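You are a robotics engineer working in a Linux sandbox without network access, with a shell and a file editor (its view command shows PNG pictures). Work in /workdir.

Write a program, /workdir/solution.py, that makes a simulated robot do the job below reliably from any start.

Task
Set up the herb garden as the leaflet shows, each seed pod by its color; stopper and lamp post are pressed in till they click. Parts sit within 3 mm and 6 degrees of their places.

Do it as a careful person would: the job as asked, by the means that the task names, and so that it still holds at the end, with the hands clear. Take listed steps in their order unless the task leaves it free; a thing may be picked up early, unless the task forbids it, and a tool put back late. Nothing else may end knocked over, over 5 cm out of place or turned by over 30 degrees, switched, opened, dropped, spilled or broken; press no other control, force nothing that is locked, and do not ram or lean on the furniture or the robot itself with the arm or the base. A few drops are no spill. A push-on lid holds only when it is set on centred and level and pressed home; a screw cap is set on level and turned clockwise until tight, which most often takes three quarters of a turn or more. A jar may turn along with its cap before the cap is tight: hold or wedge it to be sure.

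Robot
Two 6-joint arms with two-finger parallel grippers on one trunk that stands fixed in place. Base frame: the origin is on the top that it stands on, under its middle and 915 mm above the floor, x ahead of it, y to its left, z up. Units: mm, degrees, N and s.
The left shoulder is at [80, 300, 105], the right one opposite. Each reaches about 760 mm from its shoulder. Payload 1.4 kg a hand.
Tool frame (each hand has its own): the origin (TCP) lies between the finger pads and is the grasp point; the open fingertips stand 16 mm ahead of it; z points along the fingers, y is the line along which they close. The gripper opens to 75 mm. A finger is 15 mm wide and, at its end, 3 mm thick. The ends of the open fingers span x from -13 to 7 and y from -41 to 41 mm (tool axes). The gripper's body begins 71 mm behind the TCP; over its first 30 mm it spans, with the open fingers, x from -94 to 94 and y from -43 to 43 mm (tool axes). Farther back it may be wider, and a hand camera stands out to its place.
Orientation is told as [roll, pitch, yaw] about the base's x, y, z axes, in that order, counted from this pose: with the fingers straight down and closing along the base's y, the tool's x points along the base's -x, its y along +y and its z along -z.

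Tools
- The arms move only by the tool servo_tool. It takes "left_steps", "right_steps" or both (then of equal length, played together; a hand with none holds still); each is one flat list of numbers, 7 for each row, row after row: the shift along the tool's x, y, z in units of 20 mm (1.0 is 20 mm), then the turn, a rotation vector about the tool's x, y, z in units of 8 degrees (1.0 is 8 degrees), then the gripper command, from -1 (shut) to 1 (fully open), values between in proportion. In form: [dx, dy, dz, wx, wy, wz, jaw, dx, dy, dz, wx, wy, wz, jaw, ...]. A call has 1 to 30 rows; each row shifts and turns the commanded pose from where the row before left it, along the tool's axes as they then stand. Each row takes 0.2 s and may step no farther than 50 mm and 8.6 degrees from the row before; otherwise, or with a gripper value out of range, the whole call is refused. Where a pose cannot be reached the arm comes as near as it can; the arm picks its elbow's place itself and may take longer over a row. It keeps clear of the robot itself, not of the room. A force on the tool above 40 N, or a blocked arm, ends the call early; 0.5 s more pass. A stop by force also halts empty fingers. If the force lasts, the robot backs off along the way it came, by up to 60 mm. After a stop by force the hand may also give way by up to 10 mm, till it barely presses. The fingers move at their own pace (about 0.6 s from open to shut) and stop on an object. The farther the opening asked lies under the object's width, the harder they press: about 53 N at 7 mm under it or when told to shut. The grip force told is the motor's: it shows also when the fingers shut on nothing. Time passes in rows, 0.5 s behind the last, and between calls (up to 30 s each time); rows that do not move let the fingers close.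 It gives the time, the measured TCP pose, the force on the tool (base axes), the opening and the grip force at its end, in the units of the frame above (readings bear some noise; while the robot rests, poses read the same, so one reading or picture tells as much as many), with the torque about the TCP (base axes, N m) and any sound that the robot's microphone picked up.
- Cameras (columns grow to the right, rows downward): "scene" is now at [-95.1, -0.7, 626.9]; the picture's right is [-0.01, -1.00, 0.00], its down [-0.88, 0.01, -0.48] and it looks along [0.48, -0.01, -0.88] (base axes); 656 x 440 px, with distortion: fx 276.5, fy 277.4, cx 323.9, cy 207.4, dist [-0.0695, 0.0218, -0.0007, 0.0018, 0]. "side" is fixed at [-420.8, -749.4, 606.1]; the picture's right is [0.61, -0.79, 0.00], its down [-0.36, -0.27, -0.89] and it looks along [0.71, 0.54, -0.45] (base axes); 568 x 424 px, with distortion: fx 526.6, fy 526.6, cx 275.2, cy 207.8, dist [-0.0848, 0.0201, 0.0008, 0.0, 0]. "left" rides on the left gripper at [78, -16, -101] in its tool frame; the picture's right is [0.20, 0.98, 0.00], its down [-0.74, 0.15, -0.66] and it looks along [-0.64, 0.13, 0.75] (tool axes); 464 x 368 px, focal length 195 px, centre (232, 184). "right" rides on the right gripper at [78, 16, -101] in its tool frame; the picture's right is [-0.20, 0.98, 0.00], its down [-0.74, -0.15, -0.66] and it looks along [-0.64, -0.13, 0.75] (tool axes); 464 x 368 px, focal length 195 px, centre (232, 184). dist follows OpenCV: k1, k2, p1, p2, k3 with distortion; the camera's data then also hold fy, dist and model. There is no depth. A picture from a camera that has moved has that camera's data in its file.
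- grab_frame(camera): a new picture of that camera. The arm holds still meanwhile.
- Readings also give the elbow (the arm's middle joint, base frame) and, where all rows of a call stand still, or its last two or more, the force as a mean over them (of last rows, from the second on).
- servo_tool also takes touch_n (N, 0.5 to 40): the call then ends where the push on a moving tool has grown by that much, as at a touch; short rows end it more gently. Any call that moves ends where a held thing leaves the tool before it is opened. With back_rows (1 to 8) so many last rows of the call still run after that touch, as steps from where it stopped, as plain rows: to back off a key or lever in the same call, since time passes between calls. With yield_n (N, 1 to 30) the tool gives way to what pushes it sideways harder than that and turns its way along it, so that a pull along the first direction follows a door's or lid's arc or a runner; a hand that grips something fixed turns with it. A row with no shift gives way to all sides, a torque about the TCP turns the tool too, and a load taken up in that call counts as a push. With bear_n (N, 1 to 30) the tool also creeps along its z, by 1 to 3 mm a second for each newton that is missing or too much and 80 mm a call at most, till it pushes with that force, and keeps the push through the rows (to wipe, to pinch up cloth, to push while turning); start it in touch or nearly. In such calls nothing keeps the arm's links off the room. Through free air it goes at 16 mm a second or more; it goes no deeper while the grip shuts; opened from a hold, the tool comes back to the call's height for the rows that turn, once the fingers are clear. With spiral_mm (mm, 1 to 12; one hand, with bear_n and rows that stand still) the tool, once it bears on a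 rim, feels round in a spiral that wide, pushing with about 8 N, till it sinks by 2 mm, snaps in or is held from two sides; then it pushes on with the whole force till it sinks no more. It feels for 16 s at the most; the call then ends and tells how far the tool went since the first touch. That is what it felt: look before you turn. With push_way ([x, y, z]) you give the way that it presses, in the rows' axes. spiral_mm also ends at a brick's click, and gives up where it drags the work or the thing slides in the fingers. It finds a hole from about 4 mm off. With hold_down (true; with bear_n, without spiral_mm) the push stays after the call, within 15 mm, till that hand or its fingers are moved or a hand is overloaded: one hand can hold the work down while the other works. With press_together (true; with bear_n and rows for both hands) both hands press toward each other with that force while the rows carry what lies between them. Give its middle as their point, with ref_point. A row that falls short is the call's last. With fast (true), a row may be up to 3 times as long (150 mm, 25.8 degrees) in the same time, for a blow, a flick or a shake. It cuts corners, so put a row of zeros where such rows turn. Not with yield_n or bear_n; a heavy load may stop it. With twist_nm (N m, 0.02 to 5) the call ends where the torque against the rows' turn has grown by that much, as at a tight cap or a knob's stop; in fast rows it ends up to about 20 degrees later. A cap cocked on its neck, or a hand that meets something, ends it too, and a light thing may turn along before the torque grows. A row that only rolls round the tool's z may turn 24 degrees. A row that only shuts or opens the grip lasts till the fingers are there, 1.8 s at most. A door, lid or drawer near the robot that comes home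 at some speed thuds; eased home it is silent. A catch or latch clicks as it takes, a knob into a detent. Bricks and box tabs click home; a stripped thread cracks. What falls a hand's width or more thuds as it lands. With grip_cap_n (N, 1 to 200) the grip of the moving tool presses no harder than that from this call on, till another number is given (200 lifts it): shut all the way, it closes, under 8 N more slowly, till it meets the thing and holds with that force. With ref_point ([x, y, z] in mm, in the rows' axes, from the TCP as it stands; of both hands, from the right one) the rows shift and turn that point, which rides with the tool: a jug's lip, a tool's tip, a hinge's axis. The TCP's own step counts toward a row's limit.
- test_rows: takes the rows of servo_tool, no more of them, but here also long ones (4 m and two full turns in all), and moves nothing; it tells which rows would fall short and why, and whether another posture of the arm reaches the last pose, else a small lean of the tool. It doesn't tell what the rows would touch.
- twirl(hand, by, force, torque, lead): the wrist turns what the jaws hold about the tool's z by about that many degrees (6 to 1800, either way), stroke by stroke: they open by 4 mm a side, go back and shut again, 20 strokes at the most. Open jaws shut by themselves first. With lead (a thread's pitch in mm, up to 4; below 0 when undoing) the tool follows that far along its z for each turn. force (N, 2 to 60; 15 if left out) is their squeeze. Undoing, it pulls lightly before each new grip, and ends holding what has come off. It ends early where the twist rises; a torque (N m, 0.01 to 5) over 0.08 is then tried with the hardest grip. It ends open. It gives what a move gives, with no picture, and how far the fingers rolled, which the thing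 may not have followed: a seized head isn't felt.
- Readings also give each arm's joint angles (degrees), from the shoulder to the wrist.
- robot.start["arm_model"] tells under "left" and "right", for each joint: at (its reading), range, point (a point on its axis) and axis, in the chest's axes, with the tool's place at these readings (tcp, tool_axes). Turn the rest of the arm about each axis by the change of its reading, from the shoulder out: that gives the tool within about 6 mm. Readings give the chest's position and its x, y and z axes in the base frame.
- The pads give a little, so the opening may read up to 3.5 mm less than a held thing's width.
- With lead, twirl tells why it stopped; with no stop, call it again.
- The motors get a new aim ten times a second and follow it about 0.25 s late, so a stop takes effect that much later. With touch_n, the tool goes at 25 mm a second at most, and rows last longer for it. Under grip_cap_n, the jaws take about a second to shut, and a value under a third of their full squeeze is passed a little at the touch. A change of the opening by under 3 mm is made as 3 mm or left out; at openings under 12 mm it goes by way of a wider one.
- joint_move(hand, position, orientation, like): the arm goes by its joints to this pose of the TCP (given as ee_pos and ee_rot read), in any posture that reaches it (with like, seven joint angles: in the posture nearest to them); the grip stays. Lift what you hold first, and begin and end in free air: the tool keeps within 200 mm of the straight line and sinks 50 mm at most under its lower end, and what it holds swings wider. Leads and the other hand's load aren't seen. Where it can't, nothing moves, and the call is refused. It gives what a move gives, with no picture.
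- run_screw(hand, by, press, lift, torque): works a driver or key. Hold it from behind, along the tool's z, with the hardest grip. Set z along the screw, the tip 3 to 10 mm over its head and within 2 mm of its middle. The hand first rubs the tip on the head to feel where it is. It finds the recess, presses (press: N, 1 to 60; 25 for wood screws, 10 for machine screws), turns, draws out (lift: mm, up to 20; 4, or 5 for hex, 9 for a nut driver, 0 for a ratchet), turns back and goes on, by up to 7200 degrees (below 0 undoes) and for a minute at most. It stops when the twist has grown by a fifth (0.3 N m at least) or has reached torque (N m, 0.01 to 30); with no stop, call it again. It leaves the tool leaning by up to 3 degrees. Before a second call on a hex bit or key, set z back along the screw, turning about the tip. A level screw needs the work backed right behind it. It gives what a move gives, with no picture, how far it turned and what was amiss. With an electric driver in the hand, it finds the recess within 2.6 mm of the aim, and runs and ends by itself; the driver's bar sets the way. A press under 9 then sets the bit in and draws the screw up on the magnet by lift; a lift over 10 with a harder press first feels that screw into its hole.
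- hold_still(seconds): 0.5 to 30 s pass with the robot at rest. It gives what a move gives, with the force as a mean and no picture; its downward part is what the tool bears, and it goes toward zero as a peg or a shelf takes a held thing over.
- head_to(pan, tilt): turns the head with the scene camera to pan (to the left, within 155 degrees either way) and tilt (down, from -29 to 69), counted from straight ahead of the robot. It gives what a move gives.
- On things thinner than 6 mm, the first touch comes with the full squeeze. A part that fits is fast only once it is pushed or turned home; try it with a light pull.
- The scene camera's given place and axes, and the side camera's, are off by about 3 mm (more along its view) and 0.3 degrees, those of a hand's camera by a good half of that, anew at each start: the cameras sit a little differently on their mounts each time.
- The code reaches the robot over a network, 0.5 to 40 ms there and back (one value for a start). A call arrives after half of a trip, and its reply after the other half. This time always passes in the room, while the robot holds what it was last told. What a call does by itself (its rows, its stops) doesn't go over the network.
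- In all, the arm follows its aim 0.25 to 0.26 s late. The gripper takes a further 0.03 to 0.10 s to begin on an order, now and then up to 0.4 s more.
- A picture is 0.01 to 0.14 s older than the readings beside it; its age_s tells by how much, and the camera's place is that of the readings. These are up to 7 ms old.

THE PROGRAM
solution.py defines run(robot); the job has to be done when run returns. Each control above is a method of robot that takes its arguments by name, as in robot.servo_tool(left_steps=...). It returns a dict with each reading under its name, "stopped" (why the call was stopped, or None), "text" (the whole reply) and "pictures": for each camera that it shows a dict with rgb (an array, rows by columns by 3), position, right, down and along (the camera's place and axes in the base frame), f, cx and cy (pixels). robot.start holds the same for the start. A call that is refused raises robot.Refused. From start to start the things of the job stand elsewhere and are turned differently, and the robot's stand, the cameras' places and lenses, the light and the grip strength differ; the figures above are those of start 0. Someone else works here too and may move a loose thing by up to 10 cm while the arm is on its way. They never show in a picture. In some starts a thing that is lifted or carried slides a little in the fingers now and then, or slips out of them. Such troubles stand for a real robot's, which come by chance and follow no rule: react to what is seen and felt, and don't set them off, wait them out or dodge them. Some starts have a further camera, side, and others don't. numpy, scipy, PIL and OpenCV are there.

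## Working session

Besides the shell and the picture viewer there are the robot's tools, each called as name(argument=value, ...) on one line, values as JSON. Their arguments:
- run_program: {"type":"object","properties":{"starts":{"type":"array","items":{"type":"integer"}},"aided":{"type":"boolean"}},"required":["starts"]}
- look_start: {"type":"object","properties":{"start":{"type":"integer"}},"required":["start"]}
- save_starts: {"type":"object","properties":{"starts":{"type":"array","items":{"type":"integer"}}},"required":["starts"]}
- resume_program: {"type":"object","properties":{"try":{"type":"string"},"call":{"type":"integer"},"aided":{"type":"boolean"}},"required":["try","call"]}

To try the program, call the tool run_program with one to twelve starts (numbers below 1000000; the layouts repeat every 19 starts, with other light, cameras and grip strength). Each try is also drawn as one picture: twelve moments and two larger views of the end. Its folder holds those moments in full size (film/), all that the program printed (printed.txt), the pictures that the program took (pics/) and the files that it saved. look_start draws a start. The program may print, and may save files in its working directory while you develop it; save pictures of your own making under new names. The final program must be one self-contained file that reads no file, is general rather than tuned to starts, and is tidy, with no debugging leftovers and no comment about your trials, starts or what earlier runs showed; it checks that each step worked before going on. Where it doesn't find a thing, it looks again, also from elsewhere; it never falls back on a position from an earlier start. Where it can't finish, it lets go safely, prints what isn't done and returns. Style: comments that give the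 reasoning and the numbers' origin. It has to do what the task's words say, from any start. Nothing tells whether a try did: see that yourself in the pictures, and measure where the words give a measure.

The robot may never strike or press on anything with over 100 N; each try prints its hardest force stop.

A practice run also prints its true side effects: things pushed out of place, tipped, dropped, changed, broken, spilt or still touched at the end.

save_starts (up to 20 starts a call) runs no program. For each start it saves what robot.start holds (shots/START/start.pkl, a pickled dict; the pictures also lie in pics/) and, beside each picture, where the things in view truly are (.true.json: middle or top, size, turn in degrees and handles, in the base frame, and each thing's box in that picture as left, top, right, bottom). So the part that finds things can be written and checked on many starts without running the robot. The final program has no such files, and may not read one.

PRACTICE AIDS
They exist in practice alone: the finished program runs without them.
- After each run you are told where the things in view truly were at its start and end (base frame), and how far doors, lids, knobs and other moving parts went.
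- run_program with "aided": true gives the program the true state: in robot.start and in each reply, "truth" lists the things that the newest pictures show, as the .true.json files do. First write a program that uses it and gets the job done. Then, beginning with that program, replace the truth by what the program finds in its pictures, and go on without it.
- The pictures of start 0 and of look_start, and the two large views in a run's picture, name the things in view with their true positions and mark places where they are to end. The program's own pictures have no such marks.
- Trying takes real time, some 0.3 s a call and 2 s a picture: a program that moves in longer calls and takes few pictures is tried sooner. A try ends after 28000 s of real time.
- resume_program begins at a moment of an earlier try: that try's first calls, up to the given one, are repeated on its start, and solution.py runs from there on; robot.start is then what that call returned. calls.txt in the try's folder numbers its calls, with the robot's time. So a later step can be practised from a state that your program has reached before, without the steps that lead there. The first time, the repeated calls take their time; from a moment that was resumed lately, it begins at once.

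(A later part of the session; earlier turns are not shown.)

run_program(starts=[200,201,202,203,204,205,206,207,208,209,210,211], aided=true)

```text
start 200: the program ran to its end; ended at 1275 s after 578 calls; force stops 0; side effects: none; picture: runs/041_start200/film.png
truly, at the start (base frame, mm): herb garden tank middle [306.0, 53.0, 38.0], turned -91.0 degrees; water pump middle [383.0, 239.0, 32.0], turned -90.0 degrees; pod deck middle [269.0, 339.0, 21.0], turned -90.0 degrees; basil seed pod middle [254.0, -431.0, 33.0], turned -85.0 degrees; clear dome middle [305.0, -306.0, 23.0], turned -85.0 degrees; chili seed pod middle [265.0, -550.0, 33.0], turned -85.0 degrees; clear dome middle [311.0, -365.0, 23.0], turned -85.0 degrees; dill seed pod middle [243.0, -311.0, 33.0], turned -85.0 degrees; clear dome middle [316.0, -425.0, 23.0], turned -85.0 degrees; thyme seed pod middle [248.0, -371.0, 33.0], turned -85.0 degrees; clear dome middle [322.0, -485.0, 23.0], turned -85.0 degrees; mint seed pod middle [259.0, -491.0, 33.0], turned -85.0 degrees; clear dome middle [327.0, -545.0, 23.0], turned -85.0 degrees; orange dipstick middle [383.0, 379.0, 42.0], turned -90.0 degrees; grow lamp hood middle [423.0, -415.0, 26.0], turned -85.0 degrees; teal filler stopper middle [383.0, 314.0, 21.0], turned -90.0 degrees
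truly, at the end (base frame, mm): herb garden tank middle [294.0, 48.0, 38.0], turned -81.0 degrees; water pump middle [310.0, 51.0, 31.0], turned -81.0 degrees; pod deck middle [281.0, 46.0, 78.0], turned -81.0 degrees; basil seed pod middle [241.0, 111.0, 61.0], turned -77.0 degrees; clear dome middle [299.0, 94.0, 90.0], turned -53.0 degrees; chili seed pod middle [251.0, 42.0, 61.0], turned -77.0 degrees; clear dome middle [314.0, 7.0, 90.0], turned -19.0 degrees; dill seed pod middle [262.0, -28.0, 61.0], turned -90.0 degrees; clear dome middle [241.0, 111.0, 90.0], turned 0.0 degrees; thyme seed pod middle [299.0, 94.0, 61.0], turned -91.0 degrees; clear dome middle [263.0, 81.0, 85.0], turned 146.0 degrees; mint seed pod middle [314.0, 6.0, 61.0], turned -76.0 degrees; clear dome middle [252.0, 43.0, 90.0], turned 26.0 degrees; orange dipstick middle [337.0, -35.0, 54.0], turned -134.0 degrees; grow lamp hood middle [423.0, -415.0, 26.0], turned -85.0 degrees; teal filler stopper middle [311.0, 140.0, 76.0], turned 145.0 degrees
Trouble with the dome: it does not sit right
Trouble with the dome: the fingers missed it
Trouble with the dome: the dome cannot be found
Trouble with the dome: the dome cannot be found
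Trouble with the dome: the dome cannot be found
Trouble with the dome: the dome cannot be found
Trouble with the dome: the dome cannot be found
Trouble with the dome: the dome cannot be found
Trouble with the dome: the dome cannot be found
Stopped, as seven attempts failed. Not done: dome, post, hood.
calls 578 real 3234 cpu 211

start 201: the program ran to its end; ended at 1018 s after 528 calls; force stops 0; side effects: none; picture: runs/041_start201/film.png
truly, at the start (base frame, mm): herb garden tank middle [324.0, 38.0, 38.0], turned -96.0 degrees; water pump middle [332.0, 238.0, 32.0], turned -98.0 degrees; pod deck middle [234.0, 354.0, 21.0], turned -98.0 degrees; basil seed pod middle [241.0, -413.0, 33.0], turned -94.0 degrees; clear dome middle [313.0, -299.0, 23.0], turned -94.0 degrees; chili seed pod middle [232.0, -533.0, 33.0], turned -94.0 degrees; clear dome middle [308.0, -358.0, 23.0], turned -94.0 degrees; dill seed pod middle [250.0, -294.0, 33.0], turned -94.0 degrees; clear dome middle [304.0, -418.0, 23.0], turned -94.0 degrees; thyme seed pod middle [246.0, -353.0, 33.0], turned -94.0 degrees; clear dome middle [299.0, -478.0, 23.0], turned -94.0 degrees; mint seed pod middle [236.0, -473.0, 33.0], turned -94.0 degrees; clear dome middle [294.0, -538.0, 23.0], turned -94.0 degrees; orange dipstick middle [352.0, 376.0, 42.0], turned -98.0 degrees; grow lamp hood middle [411.0, -426.0, 26.0], turned -94.0 degrees; teal filler stopper middle [343.0, 312.0, 21.0], turned -98.0 degrees
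truly, at the end (base frame, mm): herb garden tank middle [315.0, 35.0, 38.0], turned -88.0 degrees; water pump middle [332.0, 35.0, 31.0], turned -88.0 degrees; pod deck middle [302.0, 34.0, 78.0], turned -87.0 degrees; basil seed pod middle [268.0, 103.0, 61.0], turned -85.0 degrees; clear dome middle [326.0, 81.0, 90.0], turned -43.0 degrees; chili seed pod middle [272.0, 32.0, 61.0], turned -87.0 degrees; clear dome middle [330.0, -11.0, 90.0], turned -28.0 degrees; dill seed pod middle [276.0, -37.0, 61.0], turned -89.0 degrees; clear dome middle [268.0, 103.0, 90.0], turned 7.0 degrees; thyme seed pod middle [326.0, 81.0, 61.0], turned -87.0 degrees; clear dome middle [271.0, 32.0, 90.0], turned -17.0 degrees; mint seed pod middle [330.0, -10.0, 61.0], turned -86.0 degrees; clear dome middle [277.0, -38.0, 90.0], turned 3.0 degrees; orange dipstick middle [350.0, -51.0, 54.0], turned -149.0 degrees; grow lamp hood middle [337.0, 36.0, 212.0], turned -87.0 degrees; teal filler stopper middle [342.0, 124.0, 76.0], turned -133.0 degrees
calls 528 real 3069 cpu 142

start 202: the program ran to its end; ended at 1386 s after 633 calls; force stops 0; side effects: none; picture: runs/041_start202/film.png
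truly, at the start (base frame, mm): herb garden tank middle [274.0, 44.0, 38.0], turned -98.0 degrees; water pump middle [373.0, 252.0, 32.0], turned -91.0 degrees; pod deck middle [261.0, 354.0, 21.0], turned -91.0 degrees; basil seed pod middle [240.0, -426.0, 33.0], turned -86.0 degrees; clear dome middle [296.0, -303.0, 23.0], turned -86.0 degrees; chili seed pod middle [248.0, -546.0, 33.0], turned -86.0 degrees; clear dome middle [300.0, -363.0, 23.0], turned -86.0 degrees; dill seed pod middle [233.0, -307.0, 33.0], turned -86.0 degrees; clear dome middle [303.0, -423.0, 23.0], turned -86.0 degrees; thyme seed pod middle [237.0, -367.0, 33.0], turned -86.0 degrees; clear dome middle [307.0, -482.0, 23.0], turned -86.0 degrees; mint seed pod middle [244.0, -486.0, 33.0], turned -86.0 degrees; clear dome middle [311.0, -542.0, 23.0], turned -86.0 degrees; orange dipstick middle [376.0, 392.0, 42.0], turned -91.0 degrees; grow lamp hood middle [411.0, -416.0, 26.0], turned -86.0 degrees; teal filler stopper middle [375.0, 327.0, 21.0], turned -91.0 degrees
truly, at the end (base frame, mm): herb garden tank middle [269.0, 60.0, 38.0], turned -69.0 degrees; water pump middle [286.0, 66.0, 31.0], turned -69.0 degrees; pod deck middle [257.0, 55.0, 78.0], turned -69.0 degrees; basil seed pod middle [205.0, 110.0, 60.0], turned -68.0 degrees; clear dome middle [266.0, 106.0, 90.0], turned -6.0 degrees; chili seed pod middle [230.0, 44.0, 60.0], turned -69.0 degrees; clear dome middle [298.0, 22.0, 90.0], turned -8.0 degrees; dill seed pod middle [255.0, -21.0, 60.0], turned -69.0 degrees; clear dome middle [205.0, 110.0, 90.0], turned 21.0 degrees; thyme seed pod middle [265.0, 106.0, 60.0], turned -68.0 degrees; clear dome middle [230.0, 44.0, 90.0], turned 36.0 degrees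; mint seed pod middle [299.0, 23.0, 61.0], turned -69.0 degrees; clear dome middle [255.0, -21.0, 90.0], turned 22.0 degrees; orange dipstick middle [330.0, -10.0, 54.0], turned -121.0 degrees; grow lamp hood middle [271.0, 38.0, 121.0], turned -80.0 degrees; teal filler stopper middle [267.0, 153.0, 76.0], turned -39.0 degrees
Trouble with the dipstick: the arm was stopped on its way
Trouble with the hood: it does not sit right
Trouble with the hood: the fingers missed it
Trouble with the hood: the hood cannot be found
Trouble with the hood: the hood cannot be found
Trouble with the hood: the hood cannot be found
Trouble with the hood: the hood cannot be found
Trouble with the hood: the hood cannot be found
Stopped, as seven attempts failed. Not done: hood.
calls 633 real 3821 cpu 281

start 203: the program ran to its end; ended at 1442 s after 635 calls; force stops 0; side effects: none; picture: runs/041_start203/film.png
truly, at the start (base frame, mm): herb garden tank middle [258.0, 47.0, 38.0], turned -95.0 degrees; water pump middle [373.0, 260.0, 32.0], turned -95.0 degrees; pod deck middle [268.0, 368.0, 21.0], turned -95.0 degrees; basil seed pod middle [263.0, -414.0, 33.0], turned -93.0 degrees; clear dome middle [333.0, -298.0, 23.0], turned -93.0 degrees; chili seed pod middle [256.0, -534.0, 33.0], turned -93.0 degrees; clear dome middle [329.0, -358.0, 23.0], turned -93.0 degrees; dill seed pod middle [270.0, -294.0, 33.0], turned -93.0 degrees; clear dome middle [325.0, -418.0, 23.0], turned -93.0 degrees; thyme seed pod middle [266.0, -354.0, 33.0], turned -93.0 degrees; clear dome middle [322.0, -478.0, 23.0], turned -93.0 degrees; mint seed pod middle [259.0, -474.0, 33.0], turned -93.0 degrees; clear dome middle [318.0, -538.0, 23.0], turned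 -93.0 degrees; orange dipstick middle [385.0, 399.0, 42.0], turned -95.0 degrees; grow lamp hood middle [433.0, -424.0, 26.0], turned -93.0 degrees; teal filler stopper middle [379.0, 334.0, 21.0], turned -95.0 degrees
truly, at the end (base frame, mm): herb garden tank middle [264.0, 73.0, 38.0], turned -68.0 degrees; water pump middle [280.0, 80.0, 31.0], turned -68.0 degrees; pod deck middle [252.0, 68.0, 78.0], turned -68.0 degrees; basil seed pod middle [198.0, 122.0, 60.0], turned -67.0 degrees; clear dome middle [259.0, 120.0, 90.0], turned -26.0 degrees; chili seed pod middle [224.0, 57.0, 60.0], turned -69.0 degrees; clear dome middle [294.0, 36.0, 90.0], turned -15.0 degrees; dill seed pod middle [250.0, -9.0, 60.0], turned -75.0 degrees; clear dome middle [198.0, 122.0, 90.0], turned 15.0 degrees; thyme seed pod middle [259.0, 120.0, 60.0], turned -71.0 degrees; clear dome middle [225.0, 57.0, 90.0], turned 23.0 degrees; mint seed pod middle [293.0, 36.0, 61.0], turned -105.0 degrees; clear dome middle [250.0, -10.0, 90.0], turned 17.0 degrees; orange dipstick middle [326.0, 3.0, 54.0], turned -138.0 degrees; grow lamp hood middle [255.0, 37.0, 121.0], turned -82.0 degrees; teal filler stopper middle [260.0, 166.0, 76.0], turned -126.0 degrees
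Trouble with the hood: it does not sit right
Trouble with the hood: the fingers missed it
Trouble with the hood: the hood cannot be found
Trouble with the hood: the hood cannot be found
Trouble with the hood: the hood cannot be found
Trouble with the hood: the hood cannot be found
Trouble with the hood: the hood cannot be found
Stopped, as seven attempts failed. Not done: hood.
calls 635 real 3899 cpu 332

start 204: the program ran to its end; ended at 969 s after 490 calls; force stops 0; side effects: none; picture: runs/041_start204/film.png
truly, at the start (base frame, mm): herb garden tank middle [319.0, 39.0, 38.0], turned -77.0 degrees; water pump middle [319.0, 255.0, 32.0], turned -108.0 degrees; pod deck middle [241.0, 385.0, 21.0], turned -108.0 degrees; basil seed pod middle [238.0, -434.0, 33.0], turned -88.0 degrees; clear dome middle [296.0, -312.0, 23.0], turned -88.0 degrees; chili seed pod middle [242.0, -554.0, 33.0], turned -88.0 degrees; clear dome middle [298.0, -372.0, 23.0], turned -88.0 degrees; dill seed pod middle [233.0, -314.0, 33.0], turned -88.0 degrees; clear dome middle [301.0, -432.0, 23.0], turned -88.0 degrees; thyme seed pod middle [235.0, -374.0, 33.0], turned -88.0 degrees; clear dome middle [303.0, -492.0, 23.0], turned -88.0 degrees; mint seed pod middle [240.0, -494.0, 33.0], turned -88.0 degrees; clear dome middle [305.0, -551.0, 23.0], turned -88.0 degrees; orange dipstick middle [361.0, 388.0, 42.0], turned -108.0 degrees; grow lamp hood middle [408.0, -427.0, 26.0], turned -88.0 degrees; teal filler stopper middle [342.0, 327.0, 21.0], turned -108.0 degrees
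truly, at the end (base frame, mm): herb garden tank middle [319.0, 40.0, 38.0], turned -78.0 degrees; water pump middle [337.0, 43.0, 31.0], turned -78.0 degrees; pod deck middle [307.0, 37.0, 78.0], turned -78.0 degrees; basil seed pod middle [263.0, 99.0, 61.0], turned -78.0 degrees; clear dome middle [324.0, 86.0, 90.0], turned -34.0 degrees; chili seed pod middle [278.0, 30.0, 61.0], turned -78.0 degrees; clear dome middle [341.0, 0.0, 90.0], turned -32.0 degrees; dill seed pod middle [291.0, -38.0, 61.0], turned -77.0 degrees; clear dome middle [263.0, 99.0, 90.0], turned -3.0 degrees; thyme seed pod middle [323.0, 86.0, 61.0], turned -77.0 degrees; clear dome middle [277.0, 29.0, 90.0], turned 9.0 degrees; mint seed pod middle [342.0, -1.0, 61.0], turned -81.0 degrees; clear dome middle [291.0, -38.0, 90.0], turned -3.0 degrees; orange dipstick middle [367.0, -40.0, 54.0], turned -153.0 degrees; grow lamp hood middle [341.0, 45.0, 212.0], turned -78.0 degrees; teal filler stopper middle [332.0, 132.0, 76.0], turned -153.0 degrees
calls 490 real 2960 cpu 141

start 205: the program ran to its end; ended at 925 s after 487 calls; force stops 0; side effects: none; picture: runs/041_start205/film.png
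truly, at the start (base frame, mm): herb garden tank middle [321.0, 32.0, 38.0], turned -102.0 degrees; water pump middle [374.0, 256.0, 32.0], turned -88.0 degrees; pod deck middle [256.0, 351.0, 21.0], turned -88.0 degrees; basil seed pod middle [246.0, -430.0, 33.0], turned -90.0 degrees; clear dome middle [311.0, -311.0, 23.0], turned -90.0 degrees; chili seed pod middle [245.0, -550.0, 33.0], turned -90.0 degrees; clear dome middle [310.0, -371.0, 23.0], turned -90.0 degrees; dill seed pod middle [248.0, -310.0, 33.0], turned -90.0 degrees; clear dome middle [309.0, -431.0, 23.0], turned -90.0 degrees; thyme seed pod middle [247.0, -370.0, 33.0], turned -90.0 degrees; clear dome middle [309.0, -491.0, 23.0], turned -90.0 degrees; mint seed pod middle [246.0, -490.0, 33.0], turned -90.0 degrees; clear dome middle [308.0, -551.0, 23.0], turned -90.0 degrees; orange dipstick middle [368.0, 395.0, 42.0], turned -88.0 degrees; grow lamp hood middle [417.0, -432.0, 26.0], turned -90.0 degrees; teal filler stopper middle [371.0, 331.0, 21.0], turned -88.0 degrees
truly, at the end (base frame, mm): herb garden tank middle [315.0, 31.0, 38.0], turned -87.0 degrees; water pump middle [332.0, 32.0, 31.0], turned -87.0 degrees; pod deck middle [302.0, 30.0, 78.0], turned -87.0 degrees; basil seed pod middle [268.0, 99.0, 61.0], turned -87.0 degrees; clear dome middle [326.0, 77.0, 90.0], turned -27.0 degrees; chili seed pod middle [272.0, 28.0, 61.0], turned -87.0 degrees; clear dome middle [330.0, -14.0, 90.0], turned -29.0 degrees; dill seed pod middle [275.0, -42.0, 61.0], turned -87.0 degrees; clear dome middle [268.0, 98.0, 90.0], turned 2.0 degrees; thyme seed pod middle [325.0, 77.0, 61.0], turned -83.0 degrees; clear dome middle [272.0, 28.0, 90.0], turned 3.0 degrees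; mint seed pod middle [330.0, -14.0, 61.0], turned -87.0 degrees; clear dome middle [276.0, -42.0, 90.0], turned 7.0 degrees; orange dipstick middle [350.0, -56.0, 54.0], turned -146.0 degrees; grow lamp hood middle [338.0, 32.0, 212.0], turned -87.0 degrees; teal filler stopper middle [341.0, 120.0, 76.0], turned 168.0 degrees
calls 487 real 2757 cpu 131

start 206: the program ran to its end; ended at 991 s after 515 calls; force stops 0; side effects: none; picture: runs/041_start206/film.png
truly, at the start (base frame, mm): herb garden tank middle [305.0, 48.0, 38.0], turned -91.0 degrees; water pump middle [324.0, 250.0, 32.0], turned -91.0 degrees; pod deck middle [212.0, 352.0, 21.0], turned -91.0 degrees; basil seed pod middle [260.0, -420.0, 33.0], turned -89.0 degrees; clear dome middle [321.0, -299.0, 23.0], turned -89.0 degrees; chili seed pod middle [262.0, -540.0, 33.0], turned -89.0 degrees; clear dome middle [322.0, -359.0, 23.0], turned -89.0 degrees; dill seed pod middle [258.0, -300.0, 33.0], turned -89.0 degrees; clear dome middle [323.0, -419.0, 23.0], turned -89.0 degrees; thyme seed pod middle [259.0, -360.0, 33.0], turned -89.0 degrees; clear dome middle [324.0, -479.0, 23.0], turned -89.0 degrees; mint seed pod middle [261.0, -480.0, 33.0], turned -89.0 degrees; clear dome middle [325.0, -539.0, 23.0], turned -89.0 degrees; orange dipstick middle [327.0, 390.0, 42.0], turned -91.0 degrees; grow lamp hood middle [431.0, -418.0, 26.0], turned -89.0 degrees; teal filler stopper middle [326.0, 325.0, 21.0], turned -91.0 degrees
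truly, at the end (base frame, mm): herb garden tank middle [296.0, 45.0, 38.0], turned -82.0 degrees; water pump middle [312.0, 46.0, 31.0], turned -82.0 degrees; pod deck middle [283.0, 42.0, 78.0], turned -82.0 degrees; basil seed pod middle [243.0, 107.0, 61.0], turned -82.0 degrees; clear dome middle [304.0, 92.0, 90.0], turned -39.0 degrees; chili seed pod middle [254.0, 38.0, 61.0], turned -83.0 degrees; clear dome middle [314.0, 0.0, 90.0], turned -22.0 degrees; dill seed pod middle [262.0, -31.0, 61.0], turned -82.0 degrees; clear dome middle [244.0, 107.0, 90.0], turned 7.0 degrees; thyme seed pod middle [303.0, 91.0, 61.0], turned -82.0 degrees; clear dome middle [253.0, 38.0, 90.0], turned 7.0 degrees; mint seed pod middle [314.0, 1.0, 61.0], turned -82.0 degrees; clear dome middle [263.0, -31.0, 90.0], turned 8.0 degrees; orange dipstick middle [339.0, -38.0, 54.0], turned -87.0 degrees; grow lamp hood middle [318.0, 48.0, 212.0], turned -83.0 degrees; teal filler stopper middle [315.0, 136.0, 76.0], turned -157.0 degrees
calls 515 real 3024 cpu 138

start 207: the program ran to its end; ended at 957 s after 500 calls; force stops 0; side effects: none; picture: runs/041_start207/film.png
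truly, at the start (base frame, mm): herb garden tank middle [330.0, 44.0, 38.0], turned -86.0 degrees; water pump middle [366.0, 260.0, 32.0], turned -93.0 degrees; pod deck middle [258.0, 366.0, 21.0], turned -93.0 degrees; basil seed pod middle [249.0, -427.0, 33.0], turned -82.0 degrees; clear dome middle [294.0, -299.0, 23.0], turned -82.0 degrees; chili seed pod middle [266.0, -546.0, 33.0], turned -82.0 degrees; clear dome middle [303.0, -359.0, 23.0], turned -82.0 degrees; dill seed pod middle [232.0, -308.0, 33.0], turned -82.0 degrees; clear dome middle [312.0, -418.0, 23.0], turned -82.0 degrees; thyme seed pod middle [241.0, -368.0, 33.0], turned -82.0 degrees; clear dome middle [320.0, -477.0, 23.0], turned -82.0 degrees; mint seed pod middle [258.0, -486.0, 33.0], turned -82.0 degrees; clear dome middle [329.0, -537.0, 23.0], turned -82.0 degrees; orange dipstick middle [374.0, 399.0, 42.0], turned -93.0 degrees; grow lamp hood middle [418.0, -403.0, 26.0], turned -82.0 degrees; teal filler stopper middle [370.0, 334.0, 21.0], turned -93.0 degrees
truly, at the end (base frame, mm): herb garden tank middle [325.0, 44.0, 38.0], turned -83.0 degrees; water pump middle [342.0, 46.0, 31.0], turned -83.0 degrees; pod deck middle [313.0, 42.0, 78.0], turned -83.0 degrees; basil seed pod middle [274.0, 107.0, 61.0], turned -82.0 degrees; clear dome middle [333.0, 90.0, 90.0], turned -38.0 degrees; chili seed pod middle [283.0, 38.0, 61.0], turned -83.0 degrees; clear dome middle [345.0, 0.0, 90.0], turned -24.0 degrees; dill seed pod middle [291.0, -31.0, 61.0], turned -82.0 degrees; clear dome middle [275.0, 107.0, 90.0], turned 6.0 degrees; thyme seed pod middle [333.0, 90.0, 61.0], turned -83.0 degrees; clear dome middle [284.0, 38.0, 90.0], turned 10.0 degrees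; mint seed pod middle [344.0, 1.0, 61.0], turned -82.0 degrees; clear dome middle [291.0, -32.0, 90.0], turned 8.0 degrees; orange dipstick middle [368.0, -40.0, 54.0], turned -167.0 degrees; grow lamp hood middle [348.0, 47.0, 212.0], turned -83.0 degrees; teal filler stopper middle [345.0, 135.0, 76.0], turned 158.0 degrees
calls 500 real 2924 cpu 138

start 208: the program ran to its end; ended at 1509 s after 723 calls; force stops 0; side effects: none; picture: runs/041_start208/film.png
truly, at the start (base frame, mm): herb garden tank middle [298.0, 46.0, 38.0], turned -97.0 degrees; water pump middle [340.0, 245.0, 32.0], turned -95.0 degrees; pod deck middle [236.0, 355.0, 21.0], turned -95.0 degrees; basil seed pod middle [255.0, -430.0, 33.0], turned -90.0 degrees; clear dome middle [318.0, -310.0, 23.0], turned -90.0 degrees; chili seed pod middle [255.0, -550.0, 33.0], turned -90.0 degrees; clear dome middle [318.0, -370.0, 23.0], turned -90.0 degrees; dill seed pod middle [255.0, -310.0, 33.0], turned -90.0 degrees; clear dome middle [318.0, -430.0, 23.0], turned -90.0 degrees; thyme seed pod middle [255.0, -370.0, 33.0], turned -90.0 degrees; clear dome middle [318.0, -490.0, 23.0], turned -90.0 degrees; mint seed pod middle [255.0, -490.0, 33.0], turned -90.0 degrees; clear dome middle [318.0, -550.0, 23.0], turned -90.0 degrees; orange dipstick middle [353.0, 384.0, 42.0], turned -95.0 degrees; grow lamp hood middle [425.0, -430.0, 26.0], turned -90.0 degrees; teal filler stopper middle [347.0, 319.0, 21.0], turned -95.0 degrees
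truly, at the end (base frame, mm): herb garden tank middle [286.0, 36.0, 38.0], turned -88.0 degrees; pod deck middle [273.0, 36.0, 78.0], turned -88.0 degrees; basil seed pod middle [240.0, 105.0, 61.0], turned -90.0 degrees; clear dome middle [296.0, 81.0, 90.0], turned -37.0 degrees; chili seed pod middle [242.0, 36.0, 61.0], turned -96.0 degrees; clear dome middle [300.0, -7.0, 90.0], turned -29.0 degrees; dill seed pod middle [245.0, -34.0, 61.0], turned -88.0 degrees; clear dome middle [241.0, 105.0, 90.0], turned 0.0 degrees; thyme seed pod middle [297.0, 82.0, 61.0], turned -88.0 degrees; clear dome middle [242.0, 37.0, 90.0], turned -10.0 degrees; mint seed pod middle [300.0, -7.0, 61.0], turned -89.0 degrees; clear dome middle [246.0, -34.0, 90.0], turned 0.0 degrees; orange dipstick middle [319.0, -50.0, 54.0], turned -163.0 degrees; grow lamp hood middle [308.0, 36.0, 212.0], turned -88.0 degrees; teal filler stopper middle [314.0, 125.0, 76.0], turned -133.0 degrees; lamp post middle [355.0, 38.0, 131.0], turned -88.0 degrees
Trouble with the post: it does not go in
calls 723 real 6472 cpu 187

start 209: the program ran to its end; ended at 1259 s after 612 calls; force stops 0; side effects: none; picture: runs/041_start209/film.png
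truly, at the start (base frame, mm): herb garden tank middle [320.0, 60.0, 38.0], turned -88.0 degrees; water pump middle [352.0, 261.0, 32.0], turned -96.0 degrees; pod deck middle [248.0, 371.0, 21.0], turned -96.0 degrees; basil seed pod middle [262.0, -426.0, 33.0], turned -87.0 degrees; clear dome middle [319.0, -303.0, 23.0], turned -87.0 degrees; chili seed pod middle [268.0, -546.0, 33.0], turned -87.0 degrees; clear dome middle [322.0, -363.0, 23.0], turned -87.0 degrees; dill seed pod middle [256.0, -307.0, 33.0], turned -87.0 degrees; clear dome middle [325.0, -423.0, 23.0], turned -87.0 degrees; thyme seed pod middle [259.0, -366.0, 33.0], turned -87.0 degrees; clear dome middle [328.0, -483.0, 23.0], turned -87.0 degrees; mint seed pod middle [265.0, -486.0, 33.0], turned -87.0 degrees; clear dome middle [331.0, -543.0, 23.0], turned -87.0 degrees; orange dipstick middle [366.0, 400.0, 42.0], turned -96.0 degrees; grow lamp hood middle [432.0, -418.0, 26.0], turned -87.0 degrees; teal filler stopper middle [359.0, 335.0, 21.0], turned -96.0 degrees
truly, at the end (base frame, mm): herb garden tank middle [312.0, 54.0, 38.0], turned -76.0 degrees; water pump middle [328.0, 59.0, 31.0], turned -76.0 degrees; pod deck middle [299.0, 51.0, 78.0], turned -76.0 degrees; basil seed pod middle [253.0, 112.0, 61.0], turned -80.0 degrees; clear dome middle [313.0, 100.0, 90.0], turned -31.0 degrees; chili seed pod middle [270.0, 44.0, 61.0], turned -71.0 degrees; clear dome middle [336.0, 13.0, 90.0], turned -32.0 degrees; dill seed pod middle [288.0, -24.0, 61.0], turned -74.0 degrees; clear dome middle [253.0, 112.0, 90.0], turned 19.0 degrees; thyme seed pod middle [313.0, 100.0, 61.0], turned -77.0 degrees; clear dome middle [270.0, 44.0, 90.0], turned 0.0 degrees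; mint seed pod middle [336.0, 13.0, 61.0], turned -76.0 degrees; clear dome middle [292.0, 17.0, 85.0], turned -96.0 degrees; orange dipstick middle [363.0, -24.0, 54.0], turned -105.0 degrees; grow lamp hood middle [432.0, -418.0, 26.0], turned -87.0 degrees; teal filler stopper middle [320.0, 147.0, 76.0], turned -121.0 degrees
Trouble with the pump: it slipped out of the fingers
Trouble with the dome: it has slid in the fingers
Trouble with the dome: it does not sit right
Trouble with the dome: the fingers missed it
Trouble with the dome: the dome cannot be found
Trouble with the dome: the dome cannot be found
Trouble with the dome: the dome cannot be found
Trouble with the dome: the dome cannot be found
Trouble with the dome: the dome cannot be found
Stopped, as seven attempts failed. Not done: dome, post, hood.
calls 612 real 3317 cpu 206

start 210: the program ran to its end; ended at 1126 s after 546 calls; force stops 0; side effects: none; picture: runs/041_start210/film.png
truly, at the start (base frame, mm): herb garden tank middle [315.0, 49.0, 38.0], turned -92.0 degrees; water pump middle [379.0, 249.0, 32.0], turned -89.0 degrees; pod deck middle [263.0, 347.0, 21.0], turned -89.0 degrees; basil seed pod middle [250.0, -423.0, 33.0], turned -93.0 degrees; clear dome middle [319.0, -306.0, 23.0], turned -93.0 degrees; chili seed pod middle [243.0, -543.0, 33.0], turned -93.0 degrees; clear dome middle [315.0, -366.0, 23.0], turned -93.0 degrees; dill seed pod middle [256.0, -303.0, 33.0], turned -93.0 degrees; clear dome middle [312.0, -426.0, 23.0], turned -93.0 degrees; thyme seed pod middle [253.0, -363.0, 33.0], turned -93.0 degrees; clear dome middle [309.0, -486.0, 23.0], turned -93.0 degrees; mint seed pod middle [246.0, -483.0, 33.0], turned -93.0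 degrees; clear dome middle [306.0, -546.0, 23.0], turned -93.0 degrees; orange dipstick middle [376.0, 389.0, 42.0], turned -89.0 degrees; grow lamp hood middle [420.0, -432.0, 26.0], turned -93.0 degrees; teal filler stopper middle [378.0, 324.0, 21.0], turned -89.0 degrees
truly, at the end (base frame, mm): herb garden tank middle [305.0, 44.0, 38.0], turned -84.0 degrees; water pump middle [321.0, 46.0, 31.0], turned -85.0 degrees; pod deck middle [292.0, 43.0, 78.0], turned -84.0 degrees; basil seed pod middle [255.0, 110.0, 61.0], turned -82.0 degrees; clear dome middle [313.0, 91.0, 90.0], turned -11.0 degrees; chili seed pod middle [262.0, 39.0, 61.0], turned -86.0 degrees; clear dome middle [323.0, 0.0, 90.0], turned -27.0 degrees; dill seed pod middle [268.0, -30.0, 61.0], turned -50.0 degrees; clear dome middle [254.0, 110.0, 90.0], turned 14.0 degrees; thyme seed pod middle [313.0, 90.0, 61.0], turned -81.0 degrees; clear dome middle [262.0, 40.0, 90.0], turned -10.0 degrees; mint seed pod middle [323.0, 1.0, 61.0], turned -85.0 degrees; clear dome middle [404.0, 87.0, 15.0], turned 112.0 degrees; orange dipstick middle [345.0, -41.0, 54.0], turned -153.0 degrees; grow lamp hood middle [420.0, -432.0, 26.0], turned -93.0 degrees; teal filler stopper middle [327.0, 135.0, 76.0], turned 141.0 degrees
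Trouble with the dome: it does not sit right
Trouble with the dome: the fingers missed it
Trouble with the dome: the dome cannot be found
Trouble with the dome: the dome cannot be found
Trouble with the dome: the dome cannot be found
Trouble with the dome: the dome cannot be found
Trouble with the dome: the dome cannot be found
Stopped, as seven attempts failed. Not done: dome, post, hood.
calls 546 real 2954 cpu 183

start 211: the program ran to its end; ended at 925 s after 486 calls; force stops 0; side effects: none; picture: runs/041_start211/film.png
truly, at the start (base frame, mm): herb garden tank middle [305.0, 37.0, 38.0], turned -101.0 degrees; water pump middle [310.0, 249.0, 32.0], turned -101.0 degrees; pod deck middle [217.0, 368.0, 21.0], turned -101.0 degrees; basil seed pod middle [246.0, -432.0, 33.0], turned -85.0 degrees; clear dome middle [297.0, -307.0, 23.0], turned -85.0 degrees; chili seed pod middle [257.0, -552.0, 33.0], turned -85.0 degrees; clear dome middle [303.0, -367.0, 23.0], turned -85.0 degrees; dill seed pod middle [235.0, -313.0, 33.0], turned -85.0 degrees; clear dome middle [308.0, -426.0, 23.0], turned -85.0 degrees; thyme seed pod middle [240.0, -372.0, 33.0], turned -85.0 degrees; clear dome middle [314.0, -486.0, 23.0], turned -85.0 degrees; mint seed pod middle [251.0, -492.0, 33.0], turned -85.0 degrees; clear dome middle [320.0, -546.0, 23.0], turned -85.0 degrees; orange dipstick middle [336.0, 386.0, 42.0], turned -101.0 degrees; grow lamp hood middle [416.0, -416.0, 26.0], turned -85.0 degrees; teal filler stopper middle [324.0, 322.0, 21.0], turned -101.0 degrees
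truly, at the end (base frame, mm): herb garden tank middle [294.0, 33.0, 38.0], turned -86.0 degrees; pod deck middle [281.0, 31.0, 78.0], turned -86.0 degrees; basil seed pod middle [246.0, 99.0, 61.0], turned -86.0 degrees; clear dome middle [303.0, 77.0, 90.0], turned -41.0 degrees; chili seed pod middle [251.0, 29.0, 61.0], turned -89.0 degrees; clear dome middle [310.0, -11.0, 90.0], turned -26.0 degrees; dill seed pod middle [256.0, -40.0, 61.0], turned -88.0 degrees; clear dome middle [245.0, 99.0, 90.0], turned 4.0 degrees; thyme seed pod middle [304.0, 78.0, 61.0], turned -86.0 degrees; clear dome middle [250.0, 29.0, 90.0], turned 19.0 degrees; mint seed pod middle [310.0, -12.0, 61.0], turned -86.0 degrees; clear dome middle [256.0, -40.0, 90.0], turned 3.0 degrees; orange dipstick middle [331.0, -53.0, 54.0], turned -161.0 degrees; grow lamp hood middle [317.0, 34.0, 212.0], turned -85.0 degrees; teal filler stopper middle [319.0, 122.0, 76.0], turned -145.0 degrees; lamp post middle [363.0, 38.0, 131.0], turned -85.0 degrees
calls 486 real 2827 cpu 138
```

```bash
cd /workdir; python dev/sum.py 041; for s in 200 209 210; do echo "--- $s"; grep -n -B32 -m1 "TROUBLE it does not sit" runs/041_start$s/out.txt | cut -c1-170; done
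```

```text
041_start200 last: dome-yellow | dome-red!it does not sit right; dome-red!the fingers missed it; dome-red x2; dome-yellow spot-dome*7; dome-yellow!the dome cannot be found; dome-yellow spot-dome*7; dome-yellow!the dome cannot be found; dome-yellow spot-dome*7; dome-yellow!the dome cannot be found; dome-yellow spot-dome*7; dome-yellow!the dome cannot be found; dome-yellow spot-dome*7; dome-yellow!the dome cannot be found; dome-yellow spot-dome*7; dome-yellow!the dome cannot be found; dome-yellow spot-dome*7; dome-yellow!the dome cannot be found
041_start201 last: hood | pump x3; dipstick w-dipstick; post rock
041_start202 last: hood | dipstick "right hand out of reach, approached as far as the arm can: r"; dipstick!the arm was stopped on its w; dipstick w-dipstick; hood w-hand*2; hood UNSEEN*3; hood!it does not sit right; hood!the fingers missed it; hood spot-hood*7; hood!the hood cannot be found; hood spot-hood*7; hood!the hood cannot be found; hood spot-hood*5; hood w-tank; hood spot-hood; hood w-tank; hood spot-hood; hood!the hood cannot be found; hood spot-hood*7; hood!the hood cannot be found; hood spot-hood*7; hood!the hood cannot be found
041_start203 last: hood | stopper spot-stopper; hood w-tank; hood UNSEEN*3; hood!it does not sit right; hood!the fingers missed it; hood spot-hood*7; hood!the hood cannot be found; hood spot-hood*7; hood!the hood cannot be found; hood spot-hood*7; hood!the hood cannot be found; hood spot-hood*7; hood!the hood cannot be found; hood spot-hood*7; hood!the hood cannot be found
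041_start204 last: hood | post rock
041_start205 last: hood | purple w-purple
041_start206 last: hood | deck x2; dipstick w-dipstick
041_start207 last: hood | dipstick x2; post rock
041_start208 last: hood | post w-post*5; post rock; post "stops so far: 1 | stopped in row 3 (left hand): the arm was "; post w-post; post!it does not go in; post x13
041_start209 last: dome-yellow | pump "stopped in row 9 (left hand): the held thing left the tool; "; pump!it slipped out of the finger; dipstick x2; dome-green!it has slid in the fingers; dome-green x2; dome-yellow!it does not sit right; dome-yellow!the fingers missed it; dome-yellow spot-dome*7; dome-yellow!the dome cannot be found; dome-yellow spot-dome*7; dome-yellow!the dome cannot be found; dome-yellow spot-dome*7; dome-yellow!the dome cannot be found; dome-yellow spot-dome*7; dome-yellow!the dome cannot be found; dome-yellow spot-dome*7; dome-yellow!the dome cannot be found
041_start210 last: dome-yellow | dome-purple spot-dome*2; dome-yellow spot-dome*2; dome-yellow!it does not sit right; dome-yellow!the fingers missed it; dome-yellow spot-dome*7; dome-yellow!the dome cannot be found; dome-yellow spot-dome*7; dome-yellow!the dome cannot be found; dome-yellow spot-dome*7; dome-yellow!the dome cannot be found; dome-yellow spot-dome*7; dome-yellow!the dome cannot be found; dome-yellow spot-dome*7; dome-yellow!the dome cannot be found
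041_start211 last: hood | pump w-pump
--- 200
487-   travel right [249.3  35.4 138.8] room 18 at 180 [-0.3 -0.4 -0.6  0.   0.1 -0.3]
488-   look 368 right dome 0.61 | all 0.66
489-   hover [-0.6 -0.8 32.8  0.2  0.1 -0. ] [3.6 5.  2.2] TRUE [251.0, 40.0] z110 t1 y114
490-   glide [-1.6 -0.   0.2 -0.1 -0.1 -0.2] [3.7 4.7 2.3]
491-   look 370 right dome 0.51 | all 0.63
492-   seen [ 1.2 -1.1 17.6  0.  -0.3  0. ] [3.7 4.7 2.3] TRUE [251.0, 42.0] z95 t1 y114
493-   glide [ 0.3 -0.3  0.2 -0.2  0.   0.2] [3.4 4.3 1.6]
494-   glide [ 0.7  0.5  1.9  0.1  0.  -0.1] [2.2 2.5 2.3]
495-   look 373 right dome 0.54 | all 0.64
496-   hangs [ 0.3  0.5  9.6  0.   0.2 -0. ] [2.2 2.5 2.3] TRUE [249.0, 40.0] z87 t1 y114
497-   glide [-0.8 -0.2  4.1 -0.1  0.6  0.1] [-2.8 -5.3 -3. ]
498-   look 377 right  | all 0.63
499-   poll right upright 0.21 leaning 0.63 tilt 46
500-   polled [-0.  0.  0.  0. -0.  0.] [-2.8 -5.3 -3. ] TRUE [263.0, 81.0] z68 t172 y236
501-   travel right [ 289.9 -300.1  300. ] room 18 at 0 [-1.   1.9 -2.5  0.3 -0.7 -0.4]
502-   watch cost 7.6 room 35 range 145
503-   travel left [258.6  21.  156.1] room 18 at 0 [ 0.   0.4 -0.8 -0.5  0.1 -0.3]
504-   look 380 left  | all 0.61
505-   poll left upright 0.20 leaning 0.31 tilt 46
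506-   polled [-0.  0.  0. -0. -0.  0.] [1.1 1.  2.8] TRUE [263.0, 81.0] z68 t172 y236
507-   travel left [289.9 299.9 300. ] room 18 at 0 [ 0.7 -0.4 -0.7  0.5 -0.6  0.2]
508-   watch cost 7.6 room 38 range 143
509-   travel right [259.2  65.1 157.1] room 18 at 0 [3.2 1.4 4.6 0.  1.  0.5]
510-   look 383 right  | all 0.60
511-   poll right upright 0.21 leaning 0.30 tilt 46
512-   polled [ 0. -0.  0.  0. -0.  0.] [ 0.2 -0.8  1.9] TRUE [263.0, 81.0] z68 t172 y236
513-   travel right [ 289.9 -300.1  300. ] room 18 at 0 [-2.4  1.5 -2.3 -0.2 -0.7 -0.3]
514-   watch cost 9.1 room 62 range 181
515-   travel left [253.6  47.3 185. ] room 18 at 0 [ 0.4 -1.8  0.5  0.1  0.3  0. ]
516-   look 386 left  | all 0.62
517-   poll left upright 0.21 leaning 0.29 tilt 23
518-   polled [ 0.  0.  0. -0.  0. -0.] [ 0.   1.8 -3.5] TRUE [263.0, 81.0] z68 t172 y236
519:!! TROUBLE it does not sit right
--- 209
611-   look 472 right dome 0.52 | all 0.62
612-   seen [-0.6  1.7 15.   0.2 -0.   0. ] [1.2 0.6 2.3] TRUE [285.0, -26.0] z92 t1 y105
613-   glide [2.  0.1 2.7 0.1 0.  0.2] [1.4 1.7 2. ]
614-   look 474 right dome 0.65 | all 0.64
615-   hangs [-1.2  1.5 10.   0.   0.1 -0. ] [1.4 1.7 2. ] TRUE [286.0, -26.0] z87 t1 y104
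616-   glide [ 1.1 -0.  -0.6  0.1  0.   0.2] [-3.2 -2.7 -2.8]
617-   glide [-0.5  0.5 -1.6 -0.2 -0.2 -0.2] [-1.9 -2.   0.1]
618-   glide [-0.1  0.3 -0.9 -0.1 -0.1 -0.2] [-0.2  0.1  1.9]
619-   look 478 right dome 0.65 | all 0.64
620-   hangs [-0.2  1.   9.6 -0.1 -0.  -0. ] [-0.2  0.1  1.9] TRUE [286.0, -25.0] z87 t1 y105
621-   glide [-0.5 -0.  -0.5  0.1 -0.3 -0. ] [-3.2 -3.  -3.2]
622-   look 482 right  | all 0.64
623-   poll right upright 0.31 leaning 0.60 tilt 46
624-   polled [ 0.  0.  0.  0. -0.  0.] [-3.2 -3.  -3.2] TRUE [292.0, 17.0] z68 t172 y-6
625-   travel right [ 290. -300.  300.] room 18 at 0 [-2.7 -4.4 -1.9  0.5 -0.9  0.4]
626-   watch cost 7.3 room 43 range 141
627-   travel left [352.7 -28.8 148.9] room 18 at 0 [-0.9 -1.5 -0.1 -0.5  0.  -0.5]
628-   look 485 left  | all 0.68
629-   poll left upright 0.24 leaning 0.31 tilt 46
630-   polled [ 0. -0.  0.  0. -0.  0.] [ 0.5  1.2 -2.7] TRUE [292.0, 17.0] z68 t172 y-6
631-   travel left [290. 300. 300.] room 18 at 0 [ 2.3 -0.5  1.3  0.4  0.3  0.5]
632-   watch cost 7.6 room 31 range 133
633-   travel right [315.9  -6.8 150. ] room 18 at 0 [ 0.5  0.4  1.5 -0.1 -0.2  0.1]
634-   look 488 right  | all 0.59
635-   poll right upright 0.20 leaning 0.31 tilt 46
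636-   polled [ 0.  0.  0. -0.  0. -0.] [ 0.2 -0.4  2.2] TRUE [292.0, 17.0] z68 t172 y-6
637-   travel right [ 290. -300.  300.] room 18 at 0 [-1.9 -0.2  0.7  0.1 -0.3  0.3]
638-   watch cost 10.0 room 40 range 182
639-   travel left [236.3 -21.7 157.6] room 18 at 0 [-0.2  0.9  0.6 -0.1  0.2 -0.4]
640-   look 491 left  | all 0.61
641-   poll left upright 0.23 leaning 0.28 tilt 46
642-   polled [ 0.  0.  0. -0. -0. -0.] [ 0.4  0.8 -3.1] TRUE [292.0, 17.0] z68 t172 y-6
643:!! TROUBLE it does not sit right
--- 210
530-   look 406 right dome 0.62 | all 0.63
531-   hover [ 4.   0.1 36.7  0.2 -0.7  0. ] [3.3 2.7 2.1] TRUE [267.0, -27.0] z113 t1 y96
532-   glide [-3.1  0.4  0.7 -0.  -0.4  0.3] [3.3 3.2 1.9]
533-   look 408 right dome 0.47 | all 0.62
534-   seen [ 2.5 -1.2 17.4 -0.2 -0.3 -0. ] [3.3 3.2 1.9] TRUE [269.0, -28.0] z94 t1 y95
535-   glide [-2.4 -0.3  0.7  0.  -0.2  0. ] [2.6 4.2 1.8]
536-   glide [ 0.  -0.   0.5  0.  -0.  -0. ] [3.5 3.9 1.5]
537-   glide [ 0.4 -0.   0.5  0.   0.2  0. ] [1.1 1.3 2.3]
538-   look 412 right dome 0.67 | all 0.62
539-   hangs [-1.2  0.   9.1  0.   0.1 -0. ] [1.1 1.3 2.3] TRUE [268.0, -32.0] z86 t1 y96
540-   glide [-6.1  0.1 -4.  -0.  -1.3 -0. ] [-3.  -3.2 -3.5]
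541-   look 416 right  | all 0.62
542-   poll right upright 0.33 leaning 0.62 tilt 46
543-   polled [ 0. -0.  0. -0. -0.  0.] [-3.  -3.2 -3.5] TRUE [323.0, 0.0] z76 t0 y63
544-   travel right [ 289.9 -299.9  300. ] room 18 at 0 [-1.2  3.  -4.6 -0.2 -1.1 -0.3]
545-   watch cost 7.8 room 40 range 136
546-   travel left [296.3 -70.5 154.8] room 18 at 0 [ 1.9  2.8  1.  -0.2  0.6 -0.4]
547-   look 419 left  | all 0.68
548-   poll left upright 0.34 leaning 0.38 tilt 46
549-   polled [-0.  0.  0.  0. -0.  0.] [ 0.   1.1 -3.1] TRUE [323.0, 0.0] z76 t0 y63
550-   travel left [289.9 300.1 300. ] room 18 at 0 [-1.2  1.6 -2.9  0.4 -0.7  0.4]
551-   watch cost 8.2 room 34 range 156
552-   travel right [339.6 -47.  151.2] room 18 at 0 [ 2.2 -1.9 10.  -0.5  1.1 -0.1]
553-   look 422 right  | all 0.59
554-   poll right upright 0.29 leaning 0.32 tilt 23
555-   polled [ 0.  0.  0.  0. -0. -0.] [ 0.2 -0.1  2. ] TRUE [323.0, 0.0] z76 t0 y63
556-   travel right [ 289.9 -299.9  300. ] room 18 at 0 [-1.5 -0.7 -2.5  0.9 -1.2 -0.3]
557-   watch cost 10.6 room 61 range 183
558-   travel left [335.3 -44.7 175.9] room 18 at 0 [ 0.   0.5  1.6 -0.2  0.   0. ]
559-   look 425 left  | all 0.72
560-   poll left upright 0.33 leaning 0.33 tilt 23
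561-   polled [ 0. -0.  0.  0. -0.  0.] [ 0.2  0.9 -2.8] TRUE [323.0, 0.0] z76 t0 y63
562:!! TROUBLE it does not sit right
```

```bash
cd /workdir; cat dev/t45.py; cat dev/lk.py; cat dev/x10.py dev/probe.py
```

```text
from lk import *
for d in sorted(glob.glob('/workdir/runs/%s*'%sys.argv[1])):
    run=d.split('/')[-1]; last={}; tags={}; part=''
    for l in open(d+'/out.txt'):
        w=l.split()
        if w and w[0]=='==': part=w[1][:4]+w[2][:3]
        if w and w[0]=='look': n=int(w[1]); tags[n]=part
        elif w and w[0] in('hover','seen','IN','BLOCKED','seated','released'): tags[n]+=':'+w[0]
    out=[]
    for f in files(run):
        if f.split('/')[3]!=run: continue
        z,cam,pic,truth,px=pickle.load(open(f,'rb')); n=int(f.split('/')[-1][:-4]); ev=[]
        deck=[x for x in truth if 'deck' in x['name']]
        for x in truth:
            if 'pod' in x['name'] and 'deck' not in x['name'] and x['centre'][2]==61 and deck:
                k=x['name'][:5]; y=x['yaw']-deck[0]['yaw']
                if k in last and abs(y-last[k])>2.5: ev.append(int(y-last[k]))
                last[k]=y
        if ev: out.append('%d %s %s'%(n,tags.get(n),str(ev).replace(' ','')))
    print(run,' | '.join(out)[:420])
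# loads today's sources and the dumped looks
import sys,glob,pickle,types,re,numpy as np,cv2
def module():
    src=''.join(open(f).read() for f in sorted(glob.glob('/workdir/src/[a-z]_*.py')))+open('/workdir/dev/hook.py').read()
    m=types.ModuleType('<run_path>'); sys.modules['<run_path>']=m; exec(compile(src,'src','exec'),m.__dict__); m.REC=None; m._out=sys.stdout
    return m
m=module()
def files(run): return sorted(glob.glob('/workdir/runs/%s*/lk/*.pkl'%run),key=lambda f:(f.split('/')[3],int(f.split('/')[-1][:-4])))
def load(f):
    if ':' in f: r,c=f.split(':'); f=glob.glob('/workdir/runs/%s*/lk/%s.pkl'%(r,c))[0]
    with open(f,'rb') as h:
        z,cam,pic,truth,px=pickle.load(h)
    import io,zlib
    g=m._Un(io.BytesIO(zlib.decompress(z))).load(); pic['rgb']=cv2.imdecode(pic['rgb'],1)
    return g,cam,pic,truth
def overlay(g,v,k=3):
    im=cv2.resize(v.rgb[:,:,::-1],None,fx=k,fy=k,interpolation=cv2.INTER_CUBIC)
    for t in g.world.known:
        for u in g.world.outline(v,t).pixels: cv2.circle(im,tuple(np.round(((u+.5)*k-.5)*16).astype(int)),14,(255,0,255),-1,cv2.LINE_AA,4)
    return im if v.name=='scene' else im[::-1,::-1].copy()

def run(robot):
    global _out, REC, T0, BASE
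    import sys
    _out = sys.stdout; REC = _Rec(robot); BASE = 0
    z = _pickle.load(open('/workdir/runs/038_start119/lk/367.pkl', 'rb'))[0]
    g = _Un(_io.BytesIO(_zl.decompress(z))).load(); arm = g.arms['right']
    def tell(tag):
        t = REC.grab_frame(camera='right')['truth']
        print(tag, arm.read[:3, 3], 'w %.1f' % arm.width, [(x['name'][:4], x['centre'], x['tilt'], x['yaw']) for x in t if x['name'][:4] in ('mint', 'pod ') or 'dome' in x['name'] and -200 < x['centre'][1] < 30], [x['yaw'] for x in t if 'seed' in x['name']])
    exec(open('/workdir/dev/probe.py').read(), globals(), locals())
relaxed = arm.forward(arm.joints + arm.middle)[0]
arm.command([relaxed]); tell('relaxed')
for k in range(3):
    g.glide('right', [raised(g.hand('right'), 1)], 1); tell('up')
relaxed = arm.forward(arm.joints + arm.middle)[0]
arm.command([relaxed])
arm.set_jaw(42); arm.holding = 0
arm.command([relaxed]); tell('opened')
REC.hold_still(seconds=3); tell('still')
```

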